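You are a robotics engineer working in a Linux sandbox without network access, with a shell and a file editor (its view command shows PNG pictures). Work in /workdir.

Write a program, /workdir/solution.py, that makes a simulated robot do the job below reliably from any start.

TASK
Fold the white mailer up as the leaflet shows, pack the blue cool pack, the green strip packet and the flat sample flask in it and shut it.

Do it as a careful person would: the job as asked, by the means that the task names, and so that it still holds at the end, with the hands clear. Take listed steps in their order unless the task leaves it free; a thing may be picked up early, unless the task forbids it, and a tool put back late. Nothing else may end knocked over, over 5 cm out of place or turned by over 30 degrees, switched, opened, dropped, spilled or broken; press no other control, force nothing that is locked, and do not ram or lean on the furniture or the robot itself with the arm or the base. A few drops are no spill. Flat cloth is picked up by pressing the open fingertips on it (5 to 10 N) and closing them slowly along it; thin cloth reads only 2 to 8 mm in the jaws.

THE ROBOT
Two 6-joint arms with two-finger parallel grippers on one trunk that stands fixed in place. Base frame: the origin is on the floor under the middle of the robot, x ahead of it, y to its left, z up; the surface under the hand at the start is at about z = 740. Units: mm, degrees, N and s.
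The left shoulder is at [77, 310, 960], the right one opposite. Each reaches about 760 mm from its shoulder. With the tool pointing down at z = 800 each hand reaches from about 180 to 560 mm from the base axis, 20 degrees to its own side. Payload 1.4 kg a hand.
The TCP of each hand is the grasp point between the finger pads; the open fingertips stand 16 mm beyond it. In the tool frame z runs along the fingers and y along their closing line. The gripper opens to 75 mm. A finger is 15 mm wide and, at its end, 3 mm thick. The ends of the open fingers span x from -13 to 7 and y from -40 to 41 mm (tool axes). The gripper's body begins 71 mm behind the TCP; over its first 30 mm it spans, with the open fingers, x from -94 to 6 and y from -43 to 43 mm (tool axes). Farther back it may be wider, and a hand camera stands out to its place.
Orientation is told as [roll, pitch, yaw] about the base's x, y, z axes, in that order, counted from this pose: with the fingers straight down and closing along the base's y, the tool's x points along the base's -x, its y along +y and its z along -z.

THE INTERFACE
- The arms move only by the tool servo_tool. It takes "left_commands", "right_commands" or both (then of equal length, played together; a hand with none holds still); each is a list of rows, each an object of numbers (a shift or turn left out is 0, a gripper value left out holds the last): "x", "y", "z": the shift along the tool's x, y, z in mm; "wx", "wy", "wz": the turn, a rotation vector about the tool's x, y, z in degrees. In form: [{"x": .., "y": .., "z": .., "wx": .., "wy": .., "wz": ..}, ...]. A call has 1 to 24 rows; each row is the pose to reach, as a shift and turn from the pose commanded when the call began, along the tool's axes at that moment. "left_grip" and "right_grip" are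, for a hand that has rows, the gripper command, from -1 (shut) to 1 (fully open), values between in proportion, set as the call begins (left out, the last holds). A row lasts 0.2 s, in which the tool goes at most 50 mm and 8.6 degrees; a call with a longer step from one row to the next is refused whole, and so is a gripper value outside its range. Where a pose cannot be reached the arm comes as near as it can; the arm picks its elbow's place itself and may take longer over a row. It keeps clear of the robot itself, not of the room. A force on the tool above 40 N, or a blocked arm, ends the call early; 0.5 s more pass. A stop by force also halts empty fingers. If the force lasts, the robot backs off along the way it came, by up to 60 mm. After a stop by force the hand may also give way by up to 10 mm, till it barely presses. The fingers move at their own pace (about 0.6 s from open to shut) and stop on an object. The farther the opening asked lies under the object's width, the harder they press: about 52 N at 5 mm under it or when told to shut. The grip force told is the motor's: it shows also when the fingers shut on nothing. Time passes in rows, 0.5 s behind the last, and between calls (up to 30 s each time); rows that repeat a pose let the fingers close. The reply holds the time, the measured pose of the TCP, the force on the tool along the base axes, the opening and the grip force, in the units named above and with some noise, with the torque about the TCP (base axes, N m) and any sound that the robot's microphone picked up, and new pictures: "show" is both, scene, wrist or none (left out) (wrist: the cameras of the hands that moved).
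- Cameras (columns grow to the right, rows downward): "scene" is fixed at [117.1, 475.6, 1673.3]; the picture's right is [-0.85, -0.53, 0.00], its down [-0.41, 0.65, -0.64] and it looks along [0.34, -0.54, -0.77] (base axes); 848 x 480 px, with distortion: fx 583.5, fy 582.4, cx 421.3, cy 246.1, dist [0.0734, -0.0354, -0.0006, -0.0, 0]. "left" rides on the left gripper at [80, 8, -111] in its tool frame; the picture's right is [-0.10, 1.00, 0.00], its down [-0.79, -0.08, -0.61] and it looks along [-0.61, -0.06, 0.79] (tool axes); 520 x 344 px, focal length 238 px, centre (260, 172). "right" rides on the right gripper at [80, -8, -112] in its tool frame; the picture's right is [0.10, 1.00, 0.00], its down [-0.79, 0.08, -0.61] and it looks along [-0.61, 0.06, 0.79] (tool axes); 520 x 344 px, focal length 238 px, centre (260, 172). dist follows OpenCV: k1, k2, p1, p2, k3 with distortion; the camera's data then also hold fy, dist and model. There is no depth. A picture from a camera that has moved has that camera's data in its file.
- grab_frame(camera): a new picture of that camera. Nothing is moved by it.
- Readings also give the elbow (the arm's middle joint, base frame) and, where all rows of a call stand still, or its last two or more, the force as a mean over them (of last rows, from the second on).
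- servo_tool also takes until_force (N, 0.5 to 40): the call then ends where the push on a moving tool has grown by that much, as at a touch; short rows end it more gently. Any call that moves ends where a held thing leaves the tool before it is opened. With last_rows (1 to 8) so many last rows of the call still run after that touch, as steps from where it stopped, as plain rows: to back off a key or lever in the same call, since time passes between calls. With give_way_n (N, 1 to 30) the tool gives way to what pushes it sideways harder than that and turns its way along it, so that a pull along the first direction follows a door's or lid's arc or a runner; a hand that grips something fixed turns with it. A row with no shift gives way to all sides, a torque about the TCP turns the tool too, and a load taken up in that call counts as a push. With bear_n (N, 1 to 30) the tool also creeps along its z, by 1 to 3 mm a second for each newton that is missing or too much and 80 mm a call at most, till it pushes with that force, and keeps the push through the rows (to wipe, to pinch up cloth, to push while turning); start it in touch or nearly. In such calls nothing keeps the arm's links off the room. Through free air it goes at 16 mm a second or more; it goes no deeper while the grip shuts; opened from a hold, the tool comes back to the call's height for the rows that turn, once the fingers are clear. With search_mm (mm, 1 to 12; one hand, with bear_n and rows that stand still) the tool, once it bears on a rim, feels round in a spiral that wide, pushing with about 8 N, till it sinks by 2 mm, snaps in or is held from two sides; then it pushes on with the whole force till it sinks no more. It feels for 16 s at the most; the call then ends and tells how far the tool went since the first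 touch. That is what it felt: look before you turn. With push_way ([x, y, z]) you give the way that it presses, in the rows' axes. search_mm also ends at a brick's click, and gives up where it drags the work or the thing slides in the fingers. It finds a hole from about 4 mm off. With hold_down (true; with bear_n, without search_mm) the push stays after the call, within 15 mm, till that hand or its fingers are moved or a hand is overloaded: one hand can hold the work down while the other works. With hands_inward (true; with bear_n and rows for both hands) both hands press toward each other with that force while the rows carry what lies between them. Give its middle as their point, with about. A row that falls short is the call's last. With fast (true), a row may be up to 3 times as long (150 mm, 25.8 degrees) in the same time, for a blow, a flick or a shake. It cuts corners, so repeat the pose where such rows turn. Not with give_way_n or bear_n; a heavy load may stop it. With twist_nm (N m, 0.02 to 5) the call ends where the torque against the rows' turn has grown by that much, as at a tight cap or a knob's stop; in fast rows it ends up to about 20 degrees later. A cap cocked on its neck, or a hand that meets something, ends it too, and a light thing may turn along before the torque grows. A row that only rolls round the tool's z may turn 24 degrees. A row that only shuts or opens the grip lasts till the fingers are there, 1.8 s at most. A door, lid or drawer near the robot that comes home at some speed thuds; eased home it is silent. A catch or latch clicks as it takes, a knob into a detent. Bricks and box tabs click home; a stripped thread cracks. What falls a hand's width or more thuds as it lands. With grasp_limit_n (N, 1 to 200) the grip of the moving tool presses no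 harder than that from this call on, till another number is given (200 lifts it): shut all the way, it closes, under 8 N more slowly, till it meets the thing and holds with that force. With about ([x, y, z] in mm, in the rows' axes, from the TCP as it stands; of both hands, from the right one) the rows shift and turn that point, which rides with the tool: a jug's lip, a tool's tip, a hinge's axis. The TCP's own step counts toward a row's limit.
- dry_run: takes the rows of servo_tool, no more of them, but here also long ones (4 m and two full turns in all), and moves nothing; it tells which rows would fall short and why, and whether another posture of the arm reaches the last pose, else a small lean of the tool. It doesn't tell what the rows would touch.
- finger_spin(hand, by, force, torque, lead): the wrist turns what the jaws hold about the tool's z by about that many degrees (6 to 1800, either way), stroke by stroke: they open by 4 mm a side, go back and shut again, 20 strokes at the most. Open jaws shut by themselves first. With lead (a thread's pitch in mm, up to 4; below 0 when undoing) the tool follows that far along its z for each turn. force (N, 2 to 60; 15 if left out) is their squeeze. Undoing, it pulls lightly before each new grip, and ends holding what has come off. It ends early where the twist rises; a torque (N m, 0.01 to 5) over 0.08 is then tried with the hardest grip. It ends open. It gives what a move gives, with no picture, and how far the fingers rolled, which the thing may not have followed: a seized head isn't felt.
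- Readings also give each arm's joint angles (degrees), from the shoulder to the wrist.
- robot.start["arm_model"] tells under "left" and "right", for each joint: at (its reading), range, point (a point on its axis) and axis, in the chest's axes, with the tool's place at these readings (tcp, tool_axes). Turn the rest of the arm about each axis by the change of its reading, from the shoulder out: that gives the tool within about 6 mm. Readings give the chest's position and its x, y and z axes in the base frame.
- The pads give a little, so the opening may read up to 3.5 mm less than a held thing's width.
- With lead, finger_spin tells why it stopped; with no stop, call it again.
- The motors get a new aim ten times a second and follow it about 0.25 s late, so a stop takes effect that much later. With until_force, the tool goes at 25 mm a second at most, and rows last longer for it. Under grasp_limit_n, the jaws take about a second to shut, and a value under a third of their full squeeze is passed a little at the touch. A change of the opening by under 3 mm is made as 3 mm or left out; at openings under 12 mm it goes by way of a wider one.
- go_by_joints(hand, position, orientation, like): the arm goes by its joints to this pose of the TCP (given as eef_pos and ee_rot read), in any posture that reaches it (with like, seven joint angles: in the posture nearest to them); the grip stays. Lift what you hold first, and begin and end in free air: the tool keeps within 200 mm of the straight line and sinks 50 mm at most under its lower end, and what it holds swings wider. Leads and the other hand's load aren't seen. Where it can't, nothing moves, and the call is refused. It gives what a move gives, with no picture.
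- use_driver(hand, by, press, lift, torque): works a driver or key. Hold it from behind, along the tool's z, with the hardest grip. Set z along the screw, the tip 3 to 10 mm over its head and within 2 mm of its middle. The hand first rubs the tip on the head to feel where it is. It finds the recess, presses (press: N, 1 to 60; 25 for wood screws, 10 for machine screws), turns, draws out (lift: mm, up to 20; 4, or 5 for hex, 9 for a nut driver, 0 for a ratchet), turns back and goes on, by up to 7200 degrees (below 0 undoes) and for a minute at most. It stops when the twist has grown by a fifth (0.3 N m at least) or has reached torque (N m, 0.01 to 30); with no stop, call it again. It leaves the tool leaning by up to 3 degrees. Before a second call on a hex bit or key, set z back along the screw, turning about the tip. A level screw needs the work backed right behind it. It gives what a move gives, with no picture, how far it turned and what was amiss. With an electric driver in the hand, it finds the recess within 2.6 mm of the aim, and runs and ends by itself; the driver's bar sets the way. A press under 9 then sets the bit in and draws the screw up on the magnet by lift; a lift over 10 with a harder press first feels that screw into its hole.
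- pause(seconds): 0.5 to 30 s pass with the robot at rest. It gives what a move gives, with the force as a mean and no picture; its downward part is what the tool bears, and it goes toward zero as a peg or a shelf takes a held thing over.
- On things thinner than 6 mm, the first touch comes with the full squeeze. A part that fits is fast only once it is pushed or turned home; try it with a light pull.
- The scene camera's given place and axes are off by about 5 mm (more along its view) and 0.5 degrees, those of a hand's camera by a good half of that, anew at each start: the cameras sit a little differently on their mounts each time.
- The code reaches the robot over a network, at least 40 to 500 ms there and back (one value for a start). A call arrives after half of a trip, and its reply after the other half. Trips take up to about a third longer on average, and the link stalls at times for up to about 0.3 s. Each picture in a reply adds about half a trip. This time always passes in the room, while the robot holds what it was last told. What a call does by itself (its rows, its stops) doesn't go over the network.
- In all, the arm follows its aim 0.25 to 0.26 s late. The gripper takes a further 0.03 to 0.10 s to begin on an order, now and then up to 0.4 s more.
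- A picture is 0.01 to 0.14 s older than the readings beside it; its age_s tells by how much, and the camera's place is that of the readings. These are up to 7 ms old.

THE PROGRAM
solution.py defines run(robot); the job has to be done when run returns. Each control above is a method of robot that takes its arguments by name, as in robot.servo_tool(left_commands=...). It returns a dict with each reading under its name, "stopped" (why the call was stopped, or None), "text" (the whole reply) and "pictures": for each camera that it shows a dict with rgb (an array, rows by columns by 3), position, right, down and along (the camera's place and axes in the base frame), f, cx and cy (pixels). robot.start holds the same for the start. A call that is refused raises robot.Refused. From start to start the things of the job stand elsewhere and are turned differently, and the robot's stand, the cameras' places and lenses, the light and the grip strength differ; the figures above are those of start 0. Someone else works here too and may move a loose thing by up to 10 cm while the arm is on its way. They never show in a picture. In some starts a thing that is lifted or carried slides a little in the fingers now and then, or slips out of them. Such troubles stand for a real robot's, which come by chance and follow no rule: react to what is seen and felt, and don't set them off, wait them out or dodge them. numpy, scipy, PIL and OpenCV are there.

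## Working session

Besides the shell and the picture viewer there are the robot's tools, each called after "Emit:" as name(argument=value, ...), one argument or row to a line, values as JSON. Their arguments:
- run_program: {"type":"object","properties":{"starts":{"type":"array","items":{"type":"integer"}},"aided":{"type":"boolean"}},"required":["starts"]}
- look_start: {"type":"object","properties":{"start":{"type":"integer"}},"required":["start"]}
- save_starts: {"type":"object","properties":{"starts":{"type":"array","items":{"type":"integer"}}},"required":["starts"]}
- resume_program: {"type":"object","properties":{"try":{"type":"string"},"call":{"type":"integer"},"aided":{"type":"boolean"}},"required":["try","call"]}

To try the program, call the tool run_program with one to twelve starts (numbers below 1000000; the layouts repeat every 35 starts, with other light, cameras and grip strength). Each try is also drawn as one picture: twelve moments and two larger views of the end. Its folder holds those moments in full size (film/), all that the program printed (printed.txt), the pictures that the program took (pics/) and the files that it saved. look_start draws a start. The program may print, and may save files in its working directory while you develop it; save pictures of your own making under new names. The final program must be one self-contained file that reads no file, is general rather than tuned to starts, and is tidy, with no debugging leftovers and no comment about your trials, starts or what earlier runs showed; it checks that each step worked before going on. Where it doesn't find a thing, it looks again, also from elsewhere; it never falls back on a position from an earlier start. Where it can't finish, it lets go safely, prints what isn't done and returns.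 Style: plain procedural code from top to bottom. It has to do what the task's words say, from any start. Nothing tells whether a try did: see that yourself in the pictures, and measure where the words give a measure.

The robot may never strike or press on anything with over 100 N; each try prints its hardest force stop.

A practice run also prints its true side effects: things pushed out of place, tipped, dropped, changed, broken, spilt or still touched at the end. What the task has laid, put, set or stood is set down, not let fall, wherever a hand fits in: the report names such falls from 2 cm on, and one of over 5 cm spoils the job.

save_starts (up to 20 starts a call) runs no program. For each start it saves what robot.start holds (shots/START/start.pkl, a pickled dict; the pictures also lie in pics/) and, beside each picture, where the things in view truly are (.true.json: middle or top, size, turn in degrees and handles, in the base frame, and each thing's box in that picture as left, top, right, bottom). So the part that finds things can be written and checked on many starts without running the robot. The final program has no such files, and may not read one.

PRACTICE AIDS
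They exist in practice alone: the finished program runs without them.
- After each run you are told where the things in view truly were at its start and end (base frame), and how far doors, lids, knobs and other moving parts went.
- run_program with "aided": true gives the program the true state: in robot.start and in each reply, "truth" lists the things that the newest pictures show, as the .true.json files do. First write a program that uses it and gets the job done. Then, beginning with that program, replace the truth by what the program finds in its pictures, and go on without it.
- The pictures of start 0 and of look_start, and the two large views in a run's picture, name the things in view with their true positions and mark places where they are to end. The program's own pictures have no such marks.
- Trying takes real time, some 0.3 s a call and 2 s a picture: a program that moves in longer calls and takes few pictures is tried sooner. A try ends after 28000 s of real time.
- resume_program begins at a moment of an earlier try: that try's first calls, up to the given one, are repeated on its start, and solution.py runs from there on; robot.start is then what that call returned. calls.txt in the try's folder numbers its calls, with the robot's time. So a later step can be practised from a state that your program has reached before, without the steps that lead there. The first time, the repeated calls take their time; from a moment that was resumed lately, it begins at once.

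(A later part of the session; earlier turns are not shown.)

```bash
cd /workdir/dev; sed -n 860,1220p main.py
```

```text
            if spot(name, snap(hand), vec(500, -250 * hand), 390):
                return
    raise Failed(f"the {name} was not seen")


def hand_for(name):
    return LEFT if S.items[name][1] > 0 else RIGHT


def grasp_way(pose, lean):
    return way((pose[0], pose[1], TABLE + 4), leaning(pose[2], lean), step=25)


def find_grasp(name):
    """The waypoint and lean of a grasp across a thing, or None where it lies out of reach."""
    for lean in (10, 15, 20, 25, 30, 5, 0, -5, -10):
        for flip in (0, 180):
            w = grasp_way(S.items[name] + (0, 0, flip), lean)
            if reachable(hand_for(name), [w, backed(w, 85), raised(w, 35)], 5):
                return w, lean
    return None


def drag_way(hand, at, force=(0, 0, 0)):
    lean = np.interp(np.linalg.norm((at - shoulder(hand))[:2]), (150, 400, 720), (-22, 15, 58))
    return way(at, leaning(heading_from_shoulder(hand, at), lean, 90 * hand), force, step=30)


def drag_nearer(name):
    """Pulls a thing toward a handy place, by a fingertip hooked behind it or else pressed on its top."""
    hand, (x, y, yaw) = hand_for(name), S.items[name]
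    ahead = vec(max(400, S.edge + 90) - x, -360 * hand - y, 0)
    inward = unit(ahead)
    extent = (vec(*SIZE[name][:2]) / 2 / (np.abs(inward @ rz(yaw))[:2] + .01)).min()
    start, force, stroke, lost = vec(x, y, TABLE + 5) - inward * (extent + 30), np.zeros(3), 125, 18
    if ahead[0] > 0 or not reachable(hand, [drag_way(hand, start)]):
        start = vec(x, y, TABLE + SIZE[name][2]) - inward * min(extent - 9, 20)
        force, stroke, lost = inward * 2.5 - (0, 0, 5), extent + 20, 15
    move({hand: landing(drag_way(hand, start, force * (0, 0, 1)), 40)}, {hand: 0})
    move({hand: [drag_way(hand, start + inward * stroke * t, force) for t in (.1, .4, .7, 1)]})
    move({hand: [raised(S.aim[hand], 0), raised(S.aim[hand], 60)]})
    S.items[name] = S.items[name] + inward * (stroke - lost)


def pick_up(name):
    """Takes a thing across its middle, after dragging it nearer if need be. Returns the hand and its lean."""
    for _ in range(7):
        hand, expected, grasp = hand_for(name), S.items[name], find_grasp(name)
        top = vec(expected[0], expected[1], TABLE + SIZE[name][2])
        move({hand: [backed(grasp[0] if grasp else drag_way(hand, top), 85, 70)]}, {hand: 75}, dwell=1)
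        if not spot(name, snap(hand), expected, 165):
            find_item(name, hand)
        elif np.linalg.norm((S.items[name] - expected)[:2]) > 25 or hand != hand_for(name):
            continue
        elif grasp and find_grasp(name):
            w, lean = find_grasp(name)
            move({hand: [backed(w, 85, 70), backed(w, 30), w]})
            move({}, {hand: 0}, grasp_limit_n=10)
            if abs(width(hand) - SIZE[name][1] + 1.5) < 5:
                return hand, lean
            move({hand: [w, w, backed(w, 85)]}, {hand: 75}, grasp_limit_n=200)
        elif not grasp:
            drag_nearer(name)
    raise Failed(f"the {name} could not be picked up")


def set_down(hand, name, ways):
    """Carries a thing through waypoints and lets go of it at the last."""
    move({hand: ways}, loaded=True)
    if width(hand) < SIZE[name][1] - 8:
        raise Failed(f"the {name} slipped out")
    move({}, {hand: width(hand) + 9}, grasp_limit_n=200)


def parking_pose(name, hand, lean):
    """A place beside the working area, away from the table's bounds, the blank and the other things."""
    def cost(pose):
        others = [np.linalg.norm((other - pose)[:2]) for key, other in S.items.items() if key != name]
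        room = S.room[np.searchsorted(MAP_X, pose[0]), np.searchsorted(MAP_Y, pose[1])]
        lacks = vec(70 - room, 120 - min(others, default=120), 345 - np.linalg.norm((S.box - pose)[:2]))
        return np.maximum(lacks, 0) @ (50, 30, 5) + abs(pose[0] - 420) + 2 * abs(abs(pose[1]) - 410)

    poses = sorted((vec(x, -y * hand, 0) for x in range(320, 640, 10) for y in range(380, 540, 10)), key=cost)
    return next(pose for pose in poses if reachable(hand, [grasp_way(pose, lean), backed(grasp_way(pose, lean), 85)], 5))


def find_items():
    for name in SIZE:
        find_item(name, RIGHT if name == "flask" else LEFT)


def clear_away(name):
    """Lays a thing aside, where the mailer will not meet it and a hand can easily fetch it."""
    hand, lean = pick_up(name)
    pose = parking_pose(name, hand, lean)
    w = grasp_way(pose, lean)
    set_down(hand, name, [raised(S.aim[hand], 30), raised(w, 30, 40), raised(w, 1, 20)])
    S.items[name] = pose
    move({hand: [backed(w, 60), home(hand)]})


def floor_of(name):
    """The height at which a thing is to lie in the box, on top of those before it."""
    return CARD + sum(SIZE[other][2] for other in list(SIZE)[:list(SIZE).index(name)])


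def shows_in_box(name):
    """Whether the last look at the mailer saw a thing's colour inside it."""
    top = floor_of(name) + SIZE[name][2]
    return any(from_above(shot, colour_of(name, shot), S.box, 20, 3, top).sum() > 8 for shot in S.shots)


def set_for_packing():
    steady(LEFT, lid_grip, 385, -65, 0)
    let_go(LEFT)


def pack(name):
    """Lays a thing in the box, with the hand tilted away from the lid."""
    move({-hand_for(name): [home(-hand_for(name))]})
    locate(hand_for(name))
    if shows_in_box(name):
        return
    hand, lean = pick_up(name)
    floor, tilt = floor_of(name), 8 if hand == LEFT else 17
    R = rx(tilt) @ leaning(90 + 90 * hand, lean)
    w = box_way((0, 5, floor + 5 + SIZE[name][1] / 2 * sin(tilt)), R, step=20)
    above = backed(w, (82 - floor) / cos(lean))
    beside = [box_way((hand * 205, -45, 40), R), box_way((hand * 165, -45, 88), R)]
    set_down(hand, name, [raised(S.aim[hand], 32), *beside, above, w])
    move({hand: departure(hand, above, box_way((hand * 110, -50, 130), R))}, dwell=1)
    locate(hand)
    if not shows_in_box(name):
        raise Failed(f"the {name} is not in the box")


# ---------------------------------------------------------------- moving and holding the mailer

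def within_room(x, y, yaw):
    """The nearest pose at which the mailer rests on the table and keeps clear of what stands behind it."""
    points = np.concatenate([RIMS[name][:, :2] @ R[:, :2].T + p for name, (R, p) in panel_frames(S.folds).items()])
    points = points @ rz(yaw).T
    farthest = (np.interp(y + points[:, 1], MAP_Y, S.back) - points[:, 0]).min() - 12
    return vec(min(max(x, S.edge + 75 + 15 * abs(cos(yaw))), farthest), y, yaw)


def poses_between(start, goal, n):
    return [start + t * vec(*(goal - start)[:2], wrap(goal[2] - start[2])) for t in np.linspace(0, 1, n + 1)]


def easy(hand, at):
    """An attitude in which the hand reaches a place with its fingers as upright as may be."""
    far = np.linalg.norm((at - shoulder(hand))[:2])
    heading = heading_from_shoulder(hand, at)
    return leaning(heading, np.interp(far, (400, 720), (0, 52)), np.interp(far, (330, 450), (50, 0)) * hand - heading / 2)


def press_paths(poses):
    """For each hand the path of the best place on the blank to drag it through these poses by.
    The fingertips slip, so the place has to be on the card also where the blank gets only part of the way."""
    flat = silhouette([(panel.outline + 300) / 4 for panel in PANELS.values()], (150, 150))
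    inner = cv2.erode(cv2.dilate(flat, np.ones((3, 3))), np.ones((9, 9)))
    spots = np.argwhere(inner)[:, ::-1] * 4.0 - 300
    paths = np.array([spots @ rz(pose[2])[:2, :2].T + pose[:2] for pose in poses])
    short = poses[0] + .6 * vec(*(poses[-1] - poses[0])[:2], wrap(poses[-1][2] - poses[0][2]))
    slipped = (paths[-1] - short[:2]) @ rz(short[2])[:2, :2]
    stays = sample(inner, (slipped[None] + 300) / 4)[0] > 0
    chosen = {}
    for hand in NAME:
        far = np.linalg.norm(paths - shoulder(hand)[:2], axis=2).max(0)
        aside = (-hand * (paths[..., 1] - np.array(poses)[:, 1:2])).min(0)
        fit = stays & (paths[..., 0].min(0) > max(S.edge + 20, 255)) & (far < 610)
        if not fit.any():
            return None
        merit = np.minimum(aside, 140 + aside / 10) - np.maximum(far - 480, 0) / 4
        chosen[hand] = paths[:, np.argmax(np.where(fit, merit, -1e6))]
    return chosen if (chosen[LEFT] - chosen[RIGHT])[:, 1].min() > 175 else None


def plan_stroke(goal):
    """The poses and fingertip paths of the next stroke. Large turns are made well inside the table's edge."""
    spin = wrap(goal[2] - S.box[2]) * 1.3
    for most in (52, 42, 32, 20, 0):
        x = goal[0] + abs(spin) / 6 if abs(spin) <= most else max(goal[0], S.edge + 145)
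        end = vec(x, goal[1], S.box[2] + np.clip(spin, -most, most))
        count = int(max(abs(end[2] - S.box[2]) / 5, np.linalg.norm((end - S.box)[:2]) / 18)) + 2
        poses = [S.box] + [within_room(*pose) for pose in poses_between(S.box, end, count)[1:]]
        paths = press_paths(poses)
        if paths:
            return poses, paths
    raise Failed("the mailer lies out of reach")


def slide_blank():
    """Drags and turns the blank to where its walls can be raised, in strokes of two pressed fingertips."""
    x = within_room(415, 0, -32)[0]
    goal = within_room(x, 0, np.interp(x, (365, 415), (-22, -40)))
    for _ in range(12):
        locate(LEFT, RIGHT)
        if abs(wrap(goal[2] - S.box[2])) < 4 and np.linalg.norm((goal - S.box)[:2]) < 13:
            return
        poses, paths = plan_stroke(goal)
        landings, strokes = {}, {}
        for hand, path in paths.items():
            path = np.c_[path, np.full(len(path), TABLE + CARD)]
            landings[hand] = landing(way(path[0], easy(hand, path[0]), (0, 0, -10)))
            strokes[hand] = [way(b, easy(hand, b), (b - a) * 5.6 / (np.linalg.norm(b - a) + .1) - (0, 0, 10), step=70)
                             for a, b in zip(path, path[1:])]
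        move(landings, {hand: 0 for hand in NAME})
        S.box = poses[len(poses) * 3 // 4]
        move(strokes)
        move({hand: [raised(S.aim[hand], 0), raised(S.aim[hand], 50)] for hand in NAME})
    raise Failed("the mailer could not be slid into place")


def pinch(hand, least=1, most=4.5, dwell=0):
    """Shuts the jaws and checks by their opening what thickness of card they hold."""
    move({}, {hand: 0}, dwell=dwell)
    if not least < width(hand) < most:
        raise Failed("the jaws missed the card")


def front_grip(hand, x=55):
    return box_way((hand * x, -58, 35), rx(4) @ leaning(90 + 90 * hand, 35), step=25)


def lid_grip(hand, angle=90, lid=0):
    at = on_panel("lid", hand * 50, 200, {"back": angle, "lid": lid})
    return box_way(at, rx(angle + lid - 90) @ leaning(90 + 90 * hand, 45), step=35)


def lid_prop(hand, angle, lid, forward, press):
    """The hand that pinches the lid sets the back wall's angle and the lid's. The two would buckle under a push
    straight down, so it bears forward too."""
    w = shifted(lid_grip(hand, angle, lid), to_box(S.aim[hand].at)[0] - hand * 50, 0, 0)
    return pushing(w, 0, -forward, -press)


def flap_grip(hand, angle=0, lid=0):
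    at = on_panel("flap", hand * 45, 250, {"back": 90, "lid": lid, "flap": angle})
    return box_way(at, rx(lid + angle) @ leaning(90 + 90 * hand, 30), step=35)


def let_go(hand):
    """Opens a hand that holds the mailer and takes it to its lookout."""
    if hand in S.holds:
        clear = {lid_grip: 105, flap_grip: 60}.get(S.holds.pop(hand), 70)
        move({hand: [raised(S.aim[hand], 0)]}, {hand: 55}, dwell=1)
        move({hand: departure(hand, backed(S.aim[hand], clear))}, dwell=1)


def carry(hand, grip, x, yaw, *angle):
    """Takes the held mailer over the table to a pose."""
    goal, ways = within_room(x, 0, yaw), []
    for S.box in poses_between(S.box, goal, 1 + int(abs(wrap(goal[2] - S.box[2])) / 10)):
        ways.append(grip(hand, *angle))
    move({hand: ways[1:]})


def steady(hand, grip, x, yaw, press):
    """Has a hand pinch the mailer, set it at a pose and press it down; the other hand then looks where it is."""
    let_go(-hand)
    if S.holds.get(hand) is not grip:
        let_go(hand)
        locate(hand)
        w = grip(hand, *{lid_grip: [np.clip(S.folds["back"] + S.folds["lid"] / 2, 75, 95)], front_grip: [],
                         flap_grip: [np.clip(S.folds["flap"], 0, 25), np.clip(S.folds["lid"], 0, 48)]}[grip])
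        move({hand: approach(hand, backed(w, 105 if grip is lid_grip else 70), w)}, {hand: 72 if grip is flap_grip else 60})
        S.holds[hand] = grip
        pinch(hand)
    carry(hand, grip, x, yaw)
    S.folds.update({"front": 87} if grip is front_grip else {"back": 88, "lid": 2})
    if press:
        move({hand: [pushing(S.aim[hand], 0, 0, -press)]})
        locate(-hand)


def hold_lid(hand, x, yaw, angle, lid, forward):
    steady(hand, lid_grip, x, yaw, 3)
    move({hand: [lid_prop(hand, angle, lid, forward, 10)]})
    S.folds.update(back=angle, lid=lid)


def sweep(hand, name, way_at, angles, most):
    """Pushes a panel round its hinge in steps, each with the force that the last one took."""
    hinge = rz(S.box[2]) @ panel_frames(S.folds)[name][0] @ vec(*PANELS[name].axis, 0)
    for before, angle in zip(angles, angles[1:]):
        force = turn(hinge * (angle - before)) @ felt_force(hand)
        move({hand: [way_at(angle)._replace(force=force * min(1, most / (np.linalg.norm(force) + .01)))]})


# ---------------------------------------------------------------- the front and back walls
# Card springs back by nearly half, so each crease is bent well past its angle.

def prise_front():
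    """One fingertip stands behind the hinge, the other grips the wall's edge, and the hand tips over."""
    R, foot = leaning(90, 3, -90), (-30, -48, CARD)
    move({LEFT: landing(box_way(foot, R, (0, 0, -18), pad_of(R, 270, 75)))}, {LEFT: 75})
    move({}, {LEFT: 0}, grasp_limit_n=12)
    heel = pad_of(R, 270, width(LEFT))
    for angles in ((5, 10), (15,), (20,), (25,), (31,)):
        move({LEFT: [box_way(foot, rx(-angle) @ R, (0, 0, -18), heel, 12) for angle in angles]})
    move({LEFT: [raised(S.aim[LEFT], 0), raised(S.aim[LEFT], 60)]}, {LEFT: 75}, grasp_limit_n=200)
    S.folds["front"] += 7


def front_roll(angle, lift=0, press=0):
    at = on_panel("front", 25, -84, {"front": angle}) + (0, 0, lift)
    return box_way(at, leaning(90, 90 - angle, -90), (0, 0, -press), step=30)


def raise_front():
    """Prises the wall's edge off the table, slips a finger under it, pinches the wall and stands it up."""
    for _ in range(4):
        locate(LEFT, RIGHT)
        if S.folds["front"] > 13:
            break
        move({RIGHT: [home(RIGHT)]})
        for _ in range(1 if S.folds["front"] > 4 else 2):
            prise_front()
    else:
        raise Failed("the front wall's edge does not come up")
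    hold = box_way((20, 62, CARD), leaning(-40, 48, 90), (0, 0, -12))
    R, z = leaning(90, 55, -90), max(7, 63 * sin(S.folds["front"]) - 12)
    pad = pad_of(R, 90, 36)
    move({LEFT: landing(hold), RIGHT: landing(box_way((25, -132, z), R, point=pad))}, {LEFT: 0, RIGHT: 36})
    move({RIGHT: [box_way((25, -104, z), R, (0, 1, 0), pad, 12), box_way((25, -98, 22), R, (0, 1.5, 1.5), pad, 12)]})
    move({RIGHT: [box_way((25, -83, 10), R, (0, 2, 0), pad, 12)]})
    S.folds["front"] = 25
    move({RIGHT: [front_roll(35, press=5)]}, {RIGHT: 0})
    pinch(RIGHT)
    move({RIGHT: [front_roll(angle, press=5) for angle in (48, 61, 74, 88, 102)]})
    S.folds["front"] = 52
    move({RIGHT: [front_roll(75), front_roll(55)]})
    move({LEFT: [raised(hold, 0), raised(hold, 80), lookout(LEFT)], RIGHT: []}, {RIGHT: 40})
    move({RIGHT: [backed(S.aim[RIGHT], 55), home(RIGHT)]})


def front_overbend(angle, press=0):
    return box_way(on_panel("front", 5, -84, {"front": angle}), rx(90 - angle) @ leaning(0, 20), (0, 0, -press), step=40)


def crease_front():
    """Bends the front wall far over and waits, till it stays upright."""
    move({RIGHT: [home(RIGHT)]})
    locate(LEFT)
    w = front_overbend(np.clip(S.folds["front"], 62, 90))
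    move({LEFT: approach(LEFT, backed(w, 55), w)}, {LEFT: 50})
    pinch(LEFT)
    move({LEFT: [front_overbend(angle, np.interp(angle, (130, 155), (5, 11))) for angle in (75, 90, 105, 120, 134, 147)]})
    S.robot.pause(seconds=14)
    move({LEFT: [front_overbend(angle, 2) for angle in (134, 121, 108, 95)]})
    move({LEFT: [front_overbend(82)]}, {LEFT: 45}, dwell=1)
    move({LEFT: departure(LEFT, backed(S.aim[LEFT], 55))}, dwell=1)
    S.folds.update({("front ear", side): -9 for side in NAME}, front=85)
    locate(LEFT)
    if S.folds["front"] < 72:
        raise Failed("the front wall does not stay up")


def fork_way(angle):
```

```bash
cd /workdir/dev; sed -n 1220,1545p main.py; cat harness.py
```

```text
def fork_way(angle):
    """The open jaws astride the lid's side, as it rises about the back wall's hinge."""
    heading, lean, x, y, above = (np.interp(angle, (0, 25, 50, 75), values) for values in (
        (-15, -25, -40, -45), (55, 68, 85, 90), (-60, -60, -55, -50), (244, 240, 220, 200), (20, -12, -4, -2)))
    force = rx(angle) @ vec(0, 0, np.interp(angle, (0, 20), (0, 1.5)))
    return box_way(on_panel("back", x, y, {"back": angle}, above), rx(angle) @ leaning(heading, lean, 90), force,
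                   (0, 37.5, 16), 35)


def raise_back():
    """Tips the blank by its front wall, which lifts the lid; forks the lid and swings it up."""
    locate(LEFT, RIGHT)
    under = shifted(fork_way(0), 0, 0, -6)
    beside = shifted(under, -72, 20, 10)
    move({LEFT: [raised(beside, 70, 70)], RIGHT: [raised(front_roll(87), 70, 70), front_roll(87)]}, {LEFT: 75, RIGHT: 45})
    pinch(RIGHT)
    move({RIGHT: [front_roll(63, 5), front_roll(40, 12)], LEFT: [beside]})
    move({LEFT: [under]})
    move({RIGHT: [front_roll(83)]})
    move({RIGHT: [S.aim[RIGHT], raised(S.aim[RIGHT], 60)]}, {RIGHT: 40})
    hold, R = box_way((-5, -7, CARD), leaning(90, 18, -90), (0, 0, -13)), leaning(90, 14, -90)
    move({RIGHT: [box_way((-5, -20, 85), R, step=70), box_way((-5, -10, 40), R), *landing(hold)[1:]]}, {RIGHT: 0})
    move({LEFT: [fork_way(angle) for angle in (15, 25, 38, 50)]})
    move({LEFT: [fork_way(62), fork_way(75), lid_grip(LEFT)]})
    pinch(LEFT)
    S.holds[LEFT], S.folds["back"] = lid_grip, 90
    move({LEFT: [pushing(lid_grip(LEFT, 93), 0, 0, -5)]})
    move({RIGHT: [raised(hold, 0), box_way((5, -15, 60), leaning(90, 18, -90)),
                  box_way((70, -90, 150), leaning(90, 25, -90)), lookout(RIGHT)]})


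def crease_back():
    hold_lid(LEFT, 435, -55, 92, 0, 2)
    for angles in ((102, 113), (124, 135), (143, 149)):
        move({LEFT: [lid_prop(LEFT, angle, -4, np.interp(angle, (102, 135), (3, 0)), 9.7) for angle in angles]})
    S.robot.pause(seconds=14)
    move({LEFT: [pushing(lid_grip(LEFT, angle), 0, 0, -2) for angle in (135, 120, 105, 90)]})
    pinch(LEFT)


# ---------------------------------------------------------------- the ears and the side walls

def back_ear_way(side, angle):
    at = on_panel(("back ear", side), side * 128, 70, {**S.folds, ("back ear", side): angle}, -5)
    R = leaning(90 + side * np.interp(angle, (0, 60), (75, 60)), 60, -side * 90)
    return box_way((at[0], at[1], 16), R, step=25)


def fold_back_ear(side):
    """One hand holds the wall by the lid; a finger of the other pushes the ear flat against it."""
    hold_lid(-side, 395, -90 + 10 * side, 81, 2, 1.5)
    w = back_ear_way(side, -50)
    move({side: approach(side, backed(w, 70), w)}, {side: 0})
    sweep(side, ("back ear", side), lambda angle: back_ear_way(side, angle),
          (-50, -10, 25, 60, 95, 125, 150, 170, 180, 180), 6)
    S.robot.pause(seconds=2)
    ways = [back_ear_way(side, angle) for angle in (130, 95, 70)]
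    move({side: departure(side, *ways, raised(backed(ways[-1], 70), 20))})
    S.folds["back ear", side] = 90


def front_ear_way(side, angle):
    x, R = side * np.interp(angle, (30, 90), (138, 127)), leaning(90 + 90 * side, 35)
    at = on_panel(("front ear", side), x, -80, {**S.folds, ("front ear", side): angle}, -5)
    return box_way(at, R, point=pad_of(R, -90, 60), step=25)


def fold_front_ear(side):
    """One hand holds the wall; the other pushes the ear round and squeezes it against the wall."""
    steady(-side, front_grip, 400, -90, 8)
    w = front_ear_way(side, -45)
    move({side: approach(side, raised(w, 70), w)}, {side: 60})
    sweep(side, ("front ear", side), lambda angle: front_ear_way(side, angle), (-45, -10, 25, 60, 95, 125), 5)
    move({side: [front_grip(side, 66)]}, {side: 0}, dwell=2)
    squeezed = width(side)
    move({side: [front_grip(side, 70)]}, {side: 40})
    move({side: departure(side, raised(S.aim[side], 70))})
    if squeezed < 3.5:
        raise Failed("the ear was not between the jaws")
    S.folds["front ear", side] = 90


def side_way(side, out, y, z, lean, cone, opening=0, force=(0, 0), step=25):
    """The tip of the finger on the outside of a side strip; its place and force count outward and up."""
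    R = ry(side * lean) @ leaning(90, cone)
    return box_way((side * out, y, z), R, (side * force[0], 0, force[1]), pad_of(R, 90 + 90 * side, -opening), step)


def press_side(side, force):
    w = box_way((side * 94, -8, 66), rx(8) @ leaning(90 + 90 * side, 5), (0, 0, -force))
    move({side: [box_way((side * 96, -60, 105), leaning(90 + 90 * side, 5)), *landing(w, 30)]}, {side: 30}, dwell=2)
    move({side: [raised(w, 0), raised(w, 30), box_way((side * 130, -50, 130), leaning(90 + 90 * side, 20))]})


def strip_way(side, angle):
    out, z = 98 + 100 * cos(angle) + 4 * sin(angle), 100 * sin(angle)
    return side_way(side, out, 15 - angle / 5, z, 55 - angle / 12, 5 + angle / 5)


def raise_strip(side):
    """One hand lifts the mailer by its lid; the other slips a finger under the side strip and stands it up."""
    hold_lid(-side, 400, -88, 90, -5, 2.5)
    held = S.aim[-side]
    lifted = raised(held, 36, 15)._replace(R=turn(rz(S.box[2]) @ vec(0, -side * 6, 0)) @ held.R)
    beside = [side_way(side, 255, 15, 60, 55, 5), side_way(side, 250, 15, 6, 55, 5)]
    move({-side: [raised(held, 0), lifted], side: approach(side, *beside)}, {side: 0})
    move({side: [side_way(side, 203, 15, 6, 55, 5, step=15)]})
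    move({-side: [raised(held, 0, 15), pushing(held, 0, -.5, -5), held]})
    sweep(side, ("outer", side), lambda angle: strip_way(side, angle), (3, 20, 45), 6)
    for lid in (-12, -20, -20):
        sweep(side, ("outer", side), lambda angle: strip_way(side, angle), (45, 70, 93), 4)
        if side * to_box(point_now(side))[0] < 108:
            return
        move({side: [strip_way(side, 50)], -side: [lid_prop(-side, 88, lid, 2.5, 8)]})
    raise Failed("the side strip catches on the wing")


def over_way(side, angle):
    """The open jaws astride the upright strip, the outer one bending its upper part inward."""
    return side_way(side, 93 - 42 * sin(angle), -4, 66 + 42 * cos(angle),
                    np.interp(angle, (45, 115), (45, 22)), np.interp(angle, (5, 90), (25, 33)), 66)


def roll_side(side):
    """Raises a side strip, bends it over the ears, squeezes it against itself and pushes its two tabs home."""
    raise_strip(side)
    S.heard = ""
    move({side: [side_way(side, 95, -4, 103, 45, 25, 66)._replace(force=felt_force(side))]}, {side: 66}, dwell=1)
    sweep(side, ("outer", side), lambda angle: over_way(side, angle), (5, 25, 45), 7)
    if not S.folds["inner", -side]:
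        move({-side: [lid_prop(-side, 96, -2, 3, 8)]})
    sweep(side, ("outer", side), lambda angle: over_way(side, angle), (45, 65, 90, 112), 7)
    for out, z, lean, opening in ((62, 38, 10, 45), (74, 26, 0, 32)):
        move({side: [side_way(side, out, 0, z, lean, 35, opening, (1, -3))]}, {side: opening})
    move({side: [side_way(side, 80, 0, 16, -7, 35, 28)]}, {side: 26})
    move({side: [side_way(side, 89, 0, 16, -7, 35, 15)]}, {side: 13}, dwell=3)
    move({side: [side_way(side, 89, 0, 16, -7, 35, 15, (0, -5))]}, {side: 0}, grasp_limit_n=7, dwell=1)
    move({side: [side_way(side, 90, 0, 6, -7, 35, 17, (0, -12), 10)]}, dwell=1)
    move({side: [side_way(side, 82, 0, 16, 0, 35, 28)], -side: [lid_prop(-side, 90, -2, 1.5, 8)]}, {side: 30},
         grasp_limit_n=200)
    move({side: [side_way(side, 82, y, z, 0, 35, 28, step=45) for y, z in ((0, 95), (-65, 105))]})
    press_side(side, 18)
    move({side: [lookout(side)]})
    if S.heard.count("click") < 2:
        raise Failed("the side wall's tabs did not click home")
    S.folds.update({(name, side): 90 for name in ("outer", "top", "inner")}, front=90, back=90)


# ---------------------------------------------------------------- the lid

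def wing_way(side, angle):
    x, R = side * np.interp(angle, (30, 90), (131, 122)), leaning(90 + 90 * side, 42)
    at = on_panel(("wing", side), x, 178, {"back": 90, ("wing", side): angle}, -5)
    return box_way(at, R, point=pad_of(R, 90, 60), step=25)


def fold_wing(side):
    """One hand holds the lid; the other pushes the wing round and squeezes it against the lid."""
    if side == RIGHT:
        hold_lid(LEFT, 380, -90, 90, 0, 1)
    else:
        steady(RIGHT, flap_grip, 380, -90, 10)
    w = wing_way(side, -30)
    move({side: approach(side, shifted(w, side * 55, -30, 50), shifted(w, side * 50, 0, 10), w)}, {side: 60})
    sweep(side, ("wing", side), lambda angle: wing_way(side, angle), (-30, -5, 25, 60, 95, 125), 5)
    squeeze = box_way((side * 56, 54, 128), leaning(90 + 90 * side, 42), step=25)
    move({side: [squeeze]}, {side: 0}, dwell=8)
    squeezed = width(side)
    move({}, {side: 60})
    move({side: departure(side, backed(squeeze, 95))})
    if squeezed < 3.5:
        raise Failed("the wing was not between the jaws")
    S.folds["wing", side] = 93


def wall_hold():
    """A finger of the left hand laid across the top of the left wall."""
    return box_way((-93, -38, 65.6), leaning(-90 - S.box[2], 62), (0, 0, -14), (7, 0, 16))


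def crease_flap():
    """While the left hand holds the box down, the right bends the flap over and waits."""
    steady(RIGHT, flap_grip, 420, -120, 8)
    hold = wall_hold()
    move({LEFT: landing(hold, 40), RIGHT: [flap_grip(RIGHT)]}, {LEFT: 0})
    for angles in ((15, 30, 45), (60, 75), (88, 98)):
        move({RIGHT: [pushing(flap_grip(RIGHT, angle, -angle / 8), 0, 1, -6) for angle in angles]})
    S.robot.pause(seconds=4)
    move({RIGHT: [pushing(flap_grip(RIGHT, angle), 0, 0, -2) for angle in (80, 65, 50)]})
    pinch(RIGHT)
    move({LEFT: departure(LEFT, raised(hold, 0), raised(hold, 50))}, {LEFT: 0})
    carry(RIGHT, flap_grip, 400, -90, 48)
    S.folds["flap"] = 45
    let_go(RIGHT)


def tuck_way(lid, flap, tilt):
    """The front finger of the open jaws on the back of the flap."""
    R = rx(tilt) @ leaning(180, 32)
    at = on_panel("flap", 10, 264.5, {"back": 90, "lid": lid, "flap": flap}, -2)
    return box_way(at, R, point=pad_of(R, 90, 50), step=25)


def corner_way(lid):
    """The open jaws astride the corner of lid and flap."""
    R = rx(np.interp(lid, (15, 40, 60), (8, 29, 37))) @ leaning(180, 32)
    at = on_panel("lid", 10, np.interp(lid, (15, 40, 60), (191, 187, 179)), {"back": 90, "lid": lid}, -1.3)
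    return box_way(at, R, point=pad_of(R, -90, 50), step=20)


def shutting_way(y, z, tilt, opening):
    """The rear finger of the open jaws on top of the lid."""
    R = rx(tilt) @ leaning(180, 32)
    return box_way((10, y, z), R, point=pad_of(R, -90, opening), step=15)


def bear(hand, w, least, most):
    """Goes to a waypoint with the push that the hand has now, kept mostly downward."""
    force = rz(-S.box[2]) @ felt_force(hand)
    down = np.clip(-force[2], least, most)
    move({hand: [pushing(w, 0, np.clip(force[1], -down / 2, down / 2), -down)]})


def tuck_flap():
    """While the left hand holds the box down, the right folds the flap under and steers it behind the front wall."""
    locate(LEFT, RIGHT)
    if S.folds["flap"] < 25:
        raise Failed("the flap does not stay bent")
    lid, flap = min(S.folds["lid"], 48), np.clip(S.folds["flap"], 40, 65)
    tilt = min(lid + 5, 37)
    start, hold = tuck_way(lid, flap - 18, tilt), wall_hold()
    move({RIGHT: [box_way((130, 20, 235), leaning(180, 42), step=70), backed(start, 25), start], LEFT: landing(hold, 40)},
         {LEFT: 0, RIGHT: 50})
    for more, angle in ((2, 50), (5, 66), (9, 82), (12, 96), (13, 108), (14, 118)):
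        if angle > flap - 5:
            bear(RIGHT, tuck_way(lid + more * (1 - lid / 90), angle, tilt), 0, 6)
    for angle in (18, 25, 32, 39, 46, 52, 58, 64, 70):
        if angle > lid * .85 + 15:
            bear(RIGHT, corner_way(angle), 1 + angle / 14, 12)
    for y, z, tilt in ((-2, 82, 29), (-1, 80, 19), (-1, 78, 8), (-1, 75, -4), (-1, 72, -15)):
        bear(RIGHT, shutting_way(y, z, tilt, 50), 4, 13)
    for z in (66, 62, 62):
        bear(RIGHT, shutting_way(-2, z, -15, 50), 8, 14)
    S.folds.update(lid=82, flap=100)
    move({RIGHT: departure(RIGHT, raised(S.aim[RIGHT], 6, 15), raised(S.aim[RIGHT], 60))})
    move({LEFT: departure(LEFT, raised(hold, 0), raised(hold, 50))}, dwell=1)


def stands_open():
    locate(LEFT, RIGHT)
    return S.folds["lid"] < 65 or any(map(shows_in_box, SIZE))


def close_lid():
    if S.folds["flap"] and not stands_open():
        return
    crease_flap()
    tuck_flap()
    if stands_open():
        raise Failed("the flap did not go in")


def press_lid():
    w = box_way((5, -38, 65.6), leaning(170, 15), (0, 0, -10))
    move({LEFT: [home(LEFT)]})
    move({RIGHT: [raised(w, 60, 70), raised(w, 20, 20), raised(w, 0, 12), w]}, {RIGHT: 0}, dwell=5)
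    move({RIGHT: departure(RIGHT, raised(w, 0), raised(w, 60))}, dwell=3)
    S.folds.update(lid=88, flap=92)
    if stands_open() or S.folds["lid"] < 80:
        raise Failed("the lid does not stay shut")


# ---------------------------------------------------------------- the job

STEPS = (("find the mailer", survey), ("find the things to pack", find_items),
         *((f"lay the {name} aside", clear_away, name) for name in SIZE),
         ("slide the blank into place", slide_blank),
         ("raise the front wall", raise_front), ("crease the front wall", crease_front),
         ("raise the back wall", raise_back), ("crease the back wall", crease_back),
         ("fold the right back ear", fold_back_ear, RIGHT), ("fold the left front ear", fold_front_ear, LEFT),
         ("fold the right front ear", fold_front_ear, RIGHT), ("fold the left back ear", fold_back_ear, LEFT),
         ("roll the left side wall", roll_side, LEFT), ("roll the right side wall", roll_side, RIGHT),
         ("turn the box for packing", set_for_packing), *((f"pack the {name}", pack, name) for name in SIZE),
         ("fold the right wing", fold_wing, RIGHT), ("fold the left wing", fold_wing, LEFT),
         ("tuck the flap in", close_lid), ("press the lid shut", press_lid))


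def withdraw():
    """Opens both hands and takes them out of whatever they are in. A stop leaves in doubt what the arms were
    last told, so that is taken afresh from where they come to rest."""
    S.holds.clear()
    for hand in NAME:
        w = S.aim[hand]
        low = point_now(hand)[2] < TABLE + 215
        for ways, grips in (([raised(w, 0)] * 2, {hand: max(width(hand) + 10, 35)}),
                            ([backed(w, 90 * low)], {}), (departure(hand, backed(w, 90 * low))[1:], {})):
            try:
                move({hand: ways}, grips, dwell=1, grasp_limit_n=200)
            except Failed as trouble:
                print(f"While withdrawing the {NAME[hand]} hand: {trouble}")
        S.command[hand] = chain(hand, read_joints(hand) + FRICTION * S.drift[hand])[:2]


def attempt(what, step, *arguments):
    for _ in range(3):
        try:
            step(*arguments)
            return True
        except (Failed, S.robot.Refused) as trouble:
            print(f"Could not {what}: {trouble}")
            withdraw()
    return False


def run(robot):
    begin(robot)
    for k, step in enumerate(STEPS):
        if not attempt(*step):
            print("Not done:", "; ".join(what for what, *_ in STEPS[k:]))
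            return
    print("The mailer is folded, packed and shut.")


# ================================================================ dev harness
import os, pickle, glob, time, re, traceback
np.set_printoptions(precision=1, suppress=True, linewidth=200)
ORDER = ['front wall', 'back wall', 'lid', 'tuck flap'] + [s + ' ' + n for s in ('left', 'right') for n in ('front ear', 'back ear', 'outer wall', 'wall top', 'inner wall', 'lid wing')]
SHORT = ['F', 'B', 'Lid', 'Tk'] + [s + n for s in 'lr' for n in ('fe', 'be', 'O', 'T', 'I', 'W')]
KEYS = ['front', 'back', 'lid', 'flap'] + [(n, s) for s in (-1, 1) for n in ('front ear', 'back ear', 'outer', 'top', 'inner', 'wing')]
D = SimpleNamespace(n=0, T={}, t=0, f=None, t0=time.time(), verbose=True, strict=True, fits=[], score=0, seen={})
START = int((re.findall(r'start(\d+)', os.getcwd()) or [0])[-1])


def log(*a):
    print(f'[{D.n} {D.t:.0f}s]', *a, file=D.f, flush=True)


def tbox():
    m = D.T['white mailer']
    return vec(*m['centre'][:2], m['yaw'])


def tfolds():
    return {k: D.T['white mailer ' + n]['now'] for k, n in zip(KEYS, ORDER) if 'white mailer ' + n in D.T}


def tline():
    if 'white mailer' not in D.T:
        return ''
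    m = D.T['white mailer']
    return f"box {m['centre'][0]:.0f} {m['centre'][1]:.0f} {m['yaw']:.0f}" + (f" tilt{m['tilt']}" if m['tilt'] else '') + ' ' + ' '.join(
        f"{k}={D.T['white mailer ' + n]['now']:.0f}" for k, n in zip(SHORT, ORDER) if 'white mailer ' + n in D.T and abs(D.T['white mailer ' + n]['now']) > 1.5)


def tip_line(h):
    M = rz(-S.box[2])
    return f"{'LR'[h > 0]} aim{to_box(S.aim[h].at + S.aim[h].R @ (TIP - S.aim[h].point)).round().astype(int)} tip{to_box(point_now(h)).round().astype(int)} f{(M @ felt_force(h)).round().astype(int)} w{width(h):.0f}"


def items_moved():
    out = []
    for n in TNAME.values():
        if n in D.T:
            now = vec(*D.T[n]['centre'], D.T[n]['yaw'], D.T[n]['tilt'])
            if np.abs(now - D.seen.setdefault(n, now)).max() > 2:
                out.append(f"{n.split()[-1]}@{now.astype(int)}")
                D.seen[n] = now
    return out


class Proxy:
    def __init__(s, robot):
        s.robot, s.start, s.Refused = robot, robot.start, robot.Refused
        s.note(robot.start)

    def note(s, r):
        for t in r.get('truth') or []:
            D.T[t['name']] = t
        D.t = r.get('t', D.t)

    def __getattr__(s, name):
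        def call(**kw):
            r = getattr(s.robot, name)(**kw)
            D.n += 1
            s.note(r)
            if name == 'servo_tool':
                S.reply = r
                snd = [l[:200] for l in r['text'].split('\n') if re.search('sound|heard|click|thud|short', l)]
                if D.verbose or r['stopped'] or snd:
                    log(*[tip_line(h) for h in NAME if NAME[h] + '_commands' in kw], '|', tline(), *snd, *items_moved(), *(['STOP ' + r['stopped'][:80]] if r['stopped'] else []))
            return r
        return call


def keep():
    os.makedirs('st', exist_ok=True)
    d = {k: v for k, v in S.__dict__.items() if k not in ('robot', 'shots')}
    d['reply'] = {k: v for k, v in S.reply.items() if k != 'pictures'}
    d['aim'] = {h: tuple(w) for h, w in S.aim.items()}
    d['holds'] = {h: g.__name__ for h, g in S.holds.items()}
    pickle.dump((d, D.T), open(f'st/{D.n}.pkl', 'wb'))


def setup(robot, res=None):
    D.f = open('log.txt', 'w')
    if res:
        d, D.T = pickle.load(open(glob.glob(f'/workdir/runs/{res[0]}')[0] + f'/st/{res[1]}.pkl', 'rb'))
        S.__dict__.update(d)
        S.aim = {h: Way(*w) for h, w in S.aim.items()}
        S.holds = {h: globals()[g] for h, g in S.holds.items()}
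        D.n = res[1]
        S.robot = Proxy(robot)
    else:
        begin(Proxy(robot))


def scene(tag=''):
    if not DRY: S.robot.grab_frame(camera='scene')


_fit = fit_mailer


def fit_mailer(shot, loose=None, *a, **kw):
    before = S.box.copy()
    p0 = shot_chain(shot)[0]
    st = pickle.dumps(dict(n=D.n, shot=tuple(shot._replace(rgb=shot.rgb.astype(np.uint8), contrast=None, table=None)), loose=loose, kw=kw, tone=S.tone, box=S.box, folds=S.folds, offset=S.offset, play=S.play, mount=S.mount, doubt=S.doubt,
        tbox=tbox() if 'white mailer' in D.T else None, tfolds=tfolds()))
    os.makedirs('fits', exist_ok=True); open(f'fits/{D.n:03d}_{len(D.fits):03d}.pkl', 'wb').write(st); D.fits.append(0)
    n = _fit(shot, loose, *a, **kw)
    e = S.box - tbox() if 'white mailer' in D.T else S.box
    log('FIT', 'LR'[shot.hand > 0], f'{D.score:.2f}', n, 'dbox', (S.box - before).round().astype(int), 'err', vec(e[0], e[1], wrap(e[2])).round().astype(int), 'dtcp', (shot_chain(shot)[0] - p0).round().astype(int),
        *[f'{k}={S.folds[k]:.0f}/{tfolds().get(k)}' for k in loose or {}])
    return n


_match = match_mailer


def match_mailer(shots, loose, starts):
    r = _match(shots, loose, starts)
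    D.score = r[1]
    if len(starts) > 5 or r[1] < .7: log('MATCH', len(starts), r[0], f'{r[1]:.2f}')
    return r


_search = search


def search(*a):
    r = _search(*a)
    D.score = r[0]
    return r


_spot = spot
TNAME = {'cool pack': 'blue cool pack', 'strip packet': 'green strip packet', 'flask': 'flat sample flask'}


def spot(name, *a):
    D.score = 0
    ok = _spot(name, *a)
    t = D.T.get(TNAME[name])
    log('SPOT', name, ok, f'{D.score:.2f}', S.items.get(name), 'true', t and (t['centre'], wrap(2 * (t['yaw'] + 90 * (t['size'][1] > t['size'][0]))) / 2))
    return ok


_withdraw = withdraw


def withdraw():
    log('FAILED', traceback.format_exc().strip().split('\n')[-1][:200], tline())
    scene()
    _withdraw()


DRY = False
RESUME, FIRST, LAST, SCENES = None, 0, 99, True


def run(robot):
    setup(robot, RESUME)
    for k, step in enumerate(STEPS):
        if FIRST <= k <= LAST:
            ok = attempt(*step)
            if SCENES and k > 4: scene()
            keep()
            log('STEP', k, step[0], 'ok' if ok else 'GAVE UP', f'real {time.time() - D.t0:.0f}s', tline(), *([f'edge {S.edge:.0f} back', S.back[90:211:15]] if k == 0 and ok else []))
            if not ok:
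                return
```

```bash
cd /workdir/dev; cat sr.py; echo; echo "== 36"; python sr.py 059_start36 361 410 F,B,Lid,Tk,lW,rW
```

```text
# compact view of side rolls: RUN_startS lo hi
import sys,re,glob
f=glob.glob(f'/workdir/runs/{sys.argv[1]}/log.txt')[0]; lo,hi=int(sys.argv[2]),int(sys.argv[3]); keys=sys.argv[4].split(',')
for l in open(f):
    m=re.match(r'\[(\d+) ',l)
    if not m or not lo<=int(m.group(1))<=hi: continue
    l=re.sub(r'\[ +','[',re.sub(r' +',' ',l.rstrip()))
    if '| box' in l:
        a,b=l.split('| box'); now=dict(re.findall(r'(\w+)=(-?\d+)',b)); a=re.sub(r'^\[(\d+) \d+s\]',r'\1',a).replace('aim','').replace(' tip','>')
        print(a+'|'+re.match(r'( -?\d+){3}( tilt\d+)?',b).group(0),' '.join(now.get(k,'0') for k in keys),*re.findall(r'click|STOP.{40}',b))
    else: print(l[:150])

== 36
[361 484s] STEP 21 fold the left wing ok real 1482s box 386 -4 -90 F=89 B=90 Lid=2 lfe=90 lbe=90 lO=90 lT=85 lI=94 lW=95 rfe=90 rbe=90 rO=90 rT=84 rI=
362 R [45 54 197]>[42 57 199] f[0 0 0] w2 | 427 -7 -120 89 90 3 -2 95 95
363 R [45 54 197]>[44 56 197] f[0 0 -8] w2 | 428 -7 -120 89 90 3 -2 95 95
364 L [-108 -94 232]>[-108 -98 230] f[0 0 0] w75 | 428 -7 -120 89 90 3 -2 95 95
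[365 488s] FIT L 0.94 174 dbox [6 -3 1] err [-2 4 1] dtcp [0 0 0] lid=3/3.0
366 L [-90 -36 72]>[-92 -45 67] f[1 2 -14] w0 R [45 54 197]>[44 52 199] f[0 0 0] w2 | 426 -8 -119 89 90 2 -2 95 95
367 R [45 46 190]>[45 44 192] f[-1 2 -7] w2 | 427 -8 -119 89 87 0 42 95 95
368 R [45 45 179]>[45 43 178] f[0 2 -6] w2 | 427 -8 -119 89 87 -6 75 95 95
369 R [45 48 169]>[47 46 166] f[-1 2 -6] w2 | 427 -8 -119 90 87 -8 98 95 95
371 R [45 32 187]>[44 33 190] f[0 0 -2] w2 | 426 -8 -120 90 89 -2 54 95 95
372 R [45 32 187]>[44 34 190] f[0 0 -2] w2 | 426 -8 -120 90 89 -2 54 95 95
373 L [-112 -94 232]>[-111 -98 228] f[0 0 1] w0 | 426 -7 -120 90 89 -2 54 95 95
374 R [45 33 188]>[44 35 191] f[0 -1 0] w2 | 402 -3 -91 90 89 0 51 95 95
375 R [45 33 188]>[44 33 189] f[0 0 0] w55 | 402 -3 -91 90 89 0 51 95 95
376 R [136 -29 231]>[136 -31 230] f[0 0 0] w55 | 402 -3 -91 90 89 0 51 95 95
377 L [-140 -27 232]>[-142 -28 232] f[0 0 0] w75 R [136 -29 231]>[136 -31 230] f[0 0 0] w75 | 402 -3 -91 90 89 0 51 95 95
[379 508s] FIT L 0.92 165 dbox [4 3 1] err [2 6 2] dtcp [0 0 0] lid=-1/-1.1 flap=51/50.6
[379 508s] FIT R 0.92 166 dbox [-1 -1 0] err [1 4 2] dtcp [0 0 0] lid=-1/-1.1 flap=51/50.6
380 L [-90 -38 72]>[-96 -44 66] f[2 1 -14] w0 R [10 60 208]>[10 59 209] f[0 0 0] w50 | 402 -3 -91 90 89 0 51 95 95
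381 R [10 45 199]>[11 46 193] f[0 0 1] w50 | 402 -3 -91 90 90 2 56 95 95
382 R [10 32 187]>[11 35 189] f[0 0 0] w50 | 402 -3 -91 90 90 5 61 95 95
383 R [10 22 172]>[10 22 175] f[0 0 -1] w50 | 402 -3 -91 90 91 10 77 95 95
384 R [10 17 158]>[10 17 161] f[0 0 -2] w50 | 402 -3 -91 90 91 13 92 95 95
385 R [10 19 148]>[10 17 155] f[-1 1 -4] w50 | 402 -3 -91 90 91 14 99 95 95
386 R [10 22 141]>[11 18 136] f[0 1 -3] w50 | 402 -3 -91 90 91 7 122 95 95
387 R [10 8 130]>[10 13 126] f[1 -1 -1] w50 | 402 -3 -91 90 91 10 122 95 95
388 R [10 1 123]>[11 6 122] f[0 -2 -2] w51 | 401 -3 -91 90 91 16 122 95 95
389 R [10 -6 116]>[11 -2 116] f[0 -2 -3] w51 | 400 -4 -91 90 91 23 121 95 95
390 R [10 -11 108]>[11 -8 110] f[0 -2 -4] w51 | 400 -4 -91 90 91 29 121 95 95
391 R [10 -15 99]>[10 -12 103] f[0 -2 -5] w51 | 400 -4 -91 90 91 35 122 95 95
392 R [10 -17 92]>[10 -15 97] f[-1 -1 -7] w51 | 400 -4 -91 90 91 40 122 95 95
393 R [10 -19 84]>[11 -16 88] f[-1 0 -8] w51 | 400 -4 -91 90 91 46 124 95 95
394 R [10 -21 78]>[11 -17 81] f[-1 0 -9] w51 | 400 -4 -91 90 91 50 124 95 95
395 R [10 -24 72]>[11 -18 77] f[-1 0 -10] w52 | 400 -4 -91 90 91 52 125 95 95
396 R [10 -24 70]>[9 -18 67] f[2 -3 -7] w49 | 404 -4 -92 90 91 77 124 95 95 STOP stopped in row 1 (right hand): the held
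397 L [-90 -38 72]>[-94 -46 68] f[2 1 -14] w0 R [10 -24 70]>[12 -26 62] f[1 -2 -7] w49 | 404 -4 -92 86 91 79 118 95 95
398 R [10 -25 72]>[13 -29 62] f[1 -3 -5] w50 | 403 -4 -93 87 91 83 113 95 95
399 R [10 -26 75]>[12 -28 73] f[0 -2 -5] w51 | 403 -4 -93 89 91 76 111 95 95
400 R [10 -26 77]>[11 -25 86] f[-1 -1 -8] w51 | 403 -4 -93 89 91 67 108 95 95
401 R [10 -25 78]>[12 -20 96] f[-2 -1 -13] w52 | 403 -4 -93 89 90 60 105 95 95
402 R [10 -26 72]>[15 -29 69] f[-1 -1 -13] w50 | 403 -4 -93 89 90 91 89 95 95
403 R [10 -26 68]>[14 -29 69] f[-1 0 -13] w50 | 403 -4 -93 89 90 91 88 95 95
404 R [10 -26 68]>[14 -29 69] f[-1 0 -14] w50 | 403 -4 -93 89 90 91 88 95 95
405 R [137 -30 231]>[141 -32 224] f[0 0 2] w50 | 403 -4 -93 89 91 91 88 95 95
406 L [-139 -26 232]>[-138 -28 227] f[0 0 2] w0 | 403 -5 -93 89 91 91 88 95 95
407 L [-139 -26 232]>[-138 -27 228] f[0 0 1] w75 R [137 -30 231]>[143 -33 224] f[-1 0 2] w75 | 403 -5 -93 89 91 91 88 95 95
[409 541s] FIT L 0.94 225 dbox [-2 -1 -2] err [-2 5 2] dtcp [0 0 0] lid=85/91.3 flap=100/88.3
[409 541s] FIT R 0.94 213 dbox [1 -1 0] err [-1 4 2] dtcp [0 0 0] lid=85/91.3 flap=100/88.3
[410 541s] STEP 22 tuck the flap in ok real 1681s box 403 -5 -93 F=89 B=91 Lid=91 Tk=88 lfe=90 lbe=90 lO=90 lT=85 lI=94 lW=95 rfe=90 rbe=90 rO=90 rT=8
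```

```bash
cd /workdir/dev; echo "== 40"; python sr.py 059_start40 369 418 F,B,Lid,Tk,lW,rW
```

```text
== 40
[369 486s] STEP 21 fold the left wing ok real 1449s box 390 10 -88 F=90 B=90 lfe=90 lbe=90 lO=90 lT=85 lI=95 lW=92 rfe=90 rbe=90 rO=90 rT=85 rI=94 rW=
370 R [45 54 197]>[43 56 199] f[0 0 0] w2 | 433 10 -117 90 90 0 0 92 94
371 R [45 54 197]>[45 57 196] f[0 0 -8] w2 | 433 10 -117 90 90 0 0 92 94
372 L [-109 -97 234]>[-110 -98 231] f[0 0 1] w74 | 434 10 -117 90 90 0 0 92 94
[373 490s] FIT L 0.93 189 dbox [4 -4 1] err [-10 -14 -2] dtcp [0 0 0] lid=2/1.4
374 L [-90 -36 72]>[-93 -42 65] f[1 1 -13] w0 R [45 54 197]>[47 54 198] f[0 0 0] w2 | 431 6 -117 90 90 0 0 92 94
375 R [45 46 190]>[48 44 190] f[-1 2 -7] w2 | 431 6 -117 90 88 0 42 92 94
376 R [45 45 179]>[49 45 178] f[-1 2 -6] w2 | 431 6 -117 90 87 -6 76 92 94
377 R [45 48 169]>[51 48 168] f[-2 2 -6] w2 | 431 6 -117 90 87 -8 99 92 94
379 R [45 32 187]>[49 37 188] f[0 -1 -2] w2 | 431 7 -117 90 89 -3 56 92 94
380 R [45 32 187]>[49 37 188] f[0 -1 -2] w2 | 431 7 -117 90 89 -3 56 92 94
381 L [-113 -97 234]>[-114 -100 231] f[0 0 1] w0 | 431 7 -117 90 89 -3 56 92 94
382 R [45 33 188]>[46 36 191] f[0 0 0] w2 | 407 11 -87 90 89 -2 52 92 94
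383 R [45 33 188]>[45 32 186] f[0 0 0] w55 | 407 11 -87 90 89 0 52 92 94
384 R [140 -28 228]>[139 -31 223] f[0 0 1] w55 | 407 11 -87 90 89 0 52 92 94
385 L [-142 -29 234]>[-143 -30 232] f[0 0 1] w75 R [140 -28 228]>[139 -29 225] f[0 0 1] w75 | 407 11 -87 90 89 0 52 92 94
[387 510s] FIT L 0.92 159 dbox [1 0 1] err [-6 -11 -2] dtcp [0 0 0] lid=-2/-1.3 flap=53/51.7
[387 510s] FIT R 0.92 149 dbox [0 -1 0] err [-6 -11 -2] dtcp [0 0 0] lid=-2/-1.3 flap=53/51.7
388 L [-90 -38 72]>[-122 -75 23] f[8 5 -9] w0 R [10 61 207]>[8 58 207] f[0 0 0] w50 | 407 11 -87 90 89 0 52 92 94
389 R [10 47 199]>[9 45 195] f[0 0 1] w50 | 407 11 -87 90 90 3 56 92 94
390 R [10 34 187]>[9 35 189] f[0 0 0] w50 | 407 11 -87 90 91 6 64 92 94
391 R [10 23 172]>[9 23 176] f[0 0 -1] w50 | 407 11 -87 90 91 10 79 92 94
392 R [10 18 158]>[9 19 164] f[0 0 -2] w50 | 407 11 -87 90 91 13 95 92 94
393 R [10 20 149]>[9 19 156] f[0 1 -4] w50 | 407 11 -87 90 91 14 105 92 94
394 R [10 22 141]>[10 21 135] f[1 1 -2] w50 | 408 11 -87 90 91 4 122 92 94
395 R [10 8 130]>[9 12 127] f[1 -1 -1] w50 | 408 11 -87 90 91 10 122 92 94
396 R [10 1 123]>[9 1 122] f[0 -1 -2] w51 | 402 11 -87 90 91 15 121 92 94
397 R [10 -6 116]>[8 -6 116] f[0 -1 -3] w51 | 402 11 -87 90 91 22 122 92 94
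398 R [10 -11 108]>[8 -11 109] f[0 -1 -4] w51 | 402 11 -87 90 91 28 122 92 94
399 R [10 -15 99]>[8 -14 102] f[0 -1 -5] w51 | 402 11 -87 90 91 32 122 92 94
400 R [10 -17 92]>[8 -15 95] f[0 -1 -5] w51 | 402 11 -87 90 91 37 123 92 94
401 R [10 -19 84]>[8 -17 89] f[0 0 -6] w51 | 402 11 -87 90 91 41 123 92 94
402 R [10 -21 78]>[7 -17 83] f[0 -1 -7] w51 | 402 11 -87 90 91 45 126 92 94
403 R [10 -24 72]>[7 -17 80] f[0 -1 -8] w51 | 402 11 -87 90 91 48 126 92 94
404 R [10 -24 70]>[7 -13 78] f[0 -2 -9] w51 | 402 11 -87 90 91 45 130 92 94
405 R [10 -25 72]>[7 -10 81] f[0 -4 -9] w51 | 402 11 -87 90 91 38 132 92 94
406 R [10 -26 75]>[6 -7 88] f[0 -5 -11] w51 | 402 11 -87 90 91 29 132 92 94
407 R [10 -26 77]>[6 -3 92] f[-1 -6 -15] w51 | 402 11 -87 90 91 19 132 92 94
408 R [10 -25 78]>[6 3 95] f[-1 -9 -17] w51 | 402 11 -87 90 91 10 132 92 94
409 R [10 -26 72]>[6 0 92] f[-1 -9 -19] w51 | 400 10 -86 90 91 11 133 92 94
410 R [10 -26 68]>[6 0 91] f[-2 -9 -20] w51 | 400 10 -86 90 91 11 133 92 94
411 R [10 -26 68]>[6 0 91] f[-2 -9 -20] w51 | 400 10 -86 90 91 11 133 92 94
412 R [140 -29 228]>[140 -32 218] f[0 0 3] w50 | 360 -141 -103 tilt12 90 90 8 128 92 94
413 L [-143 -28 234]>[-145 -25 231] f[0 -1 1] w0 | 360 -135 -104 tilt9 90 90 8 127 92 94
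414 L [-143 -28 234]>[-145 -25 231] f[0 -1 1] w75 R [140 -29 228]>[141 -33 220] f[0 0 2] w75 | 358 -137 -103 90 90 20 80 92 93
[416 540s] FIT L 0.94 153 dbox [-56 -143 -16] err [-13 -7 -2] dtcp [0 0 0] lid=19/20.2 flap=81/79.8
[416 540s] FIT R 0.94 63 dbox [0 -2 0] err [-13 -9 -2] dtcp [0 0 0] lid=20/20.2 flap=79/79.8
[416 540s] FAILED <run_path>.Failed: the flap did not go in box 358 -137 -103 F=90 B=90 Lid=20 Tk=80 lfe=90 lbe=90 lO=90 lT=85 lI=95 lW=92 rfe=90 rbe=
418 L [-286 -49 234]>[-288 -47 231] f[0 0 1] w75 | 358 -137 -103 90 90 20 80 92 93
```

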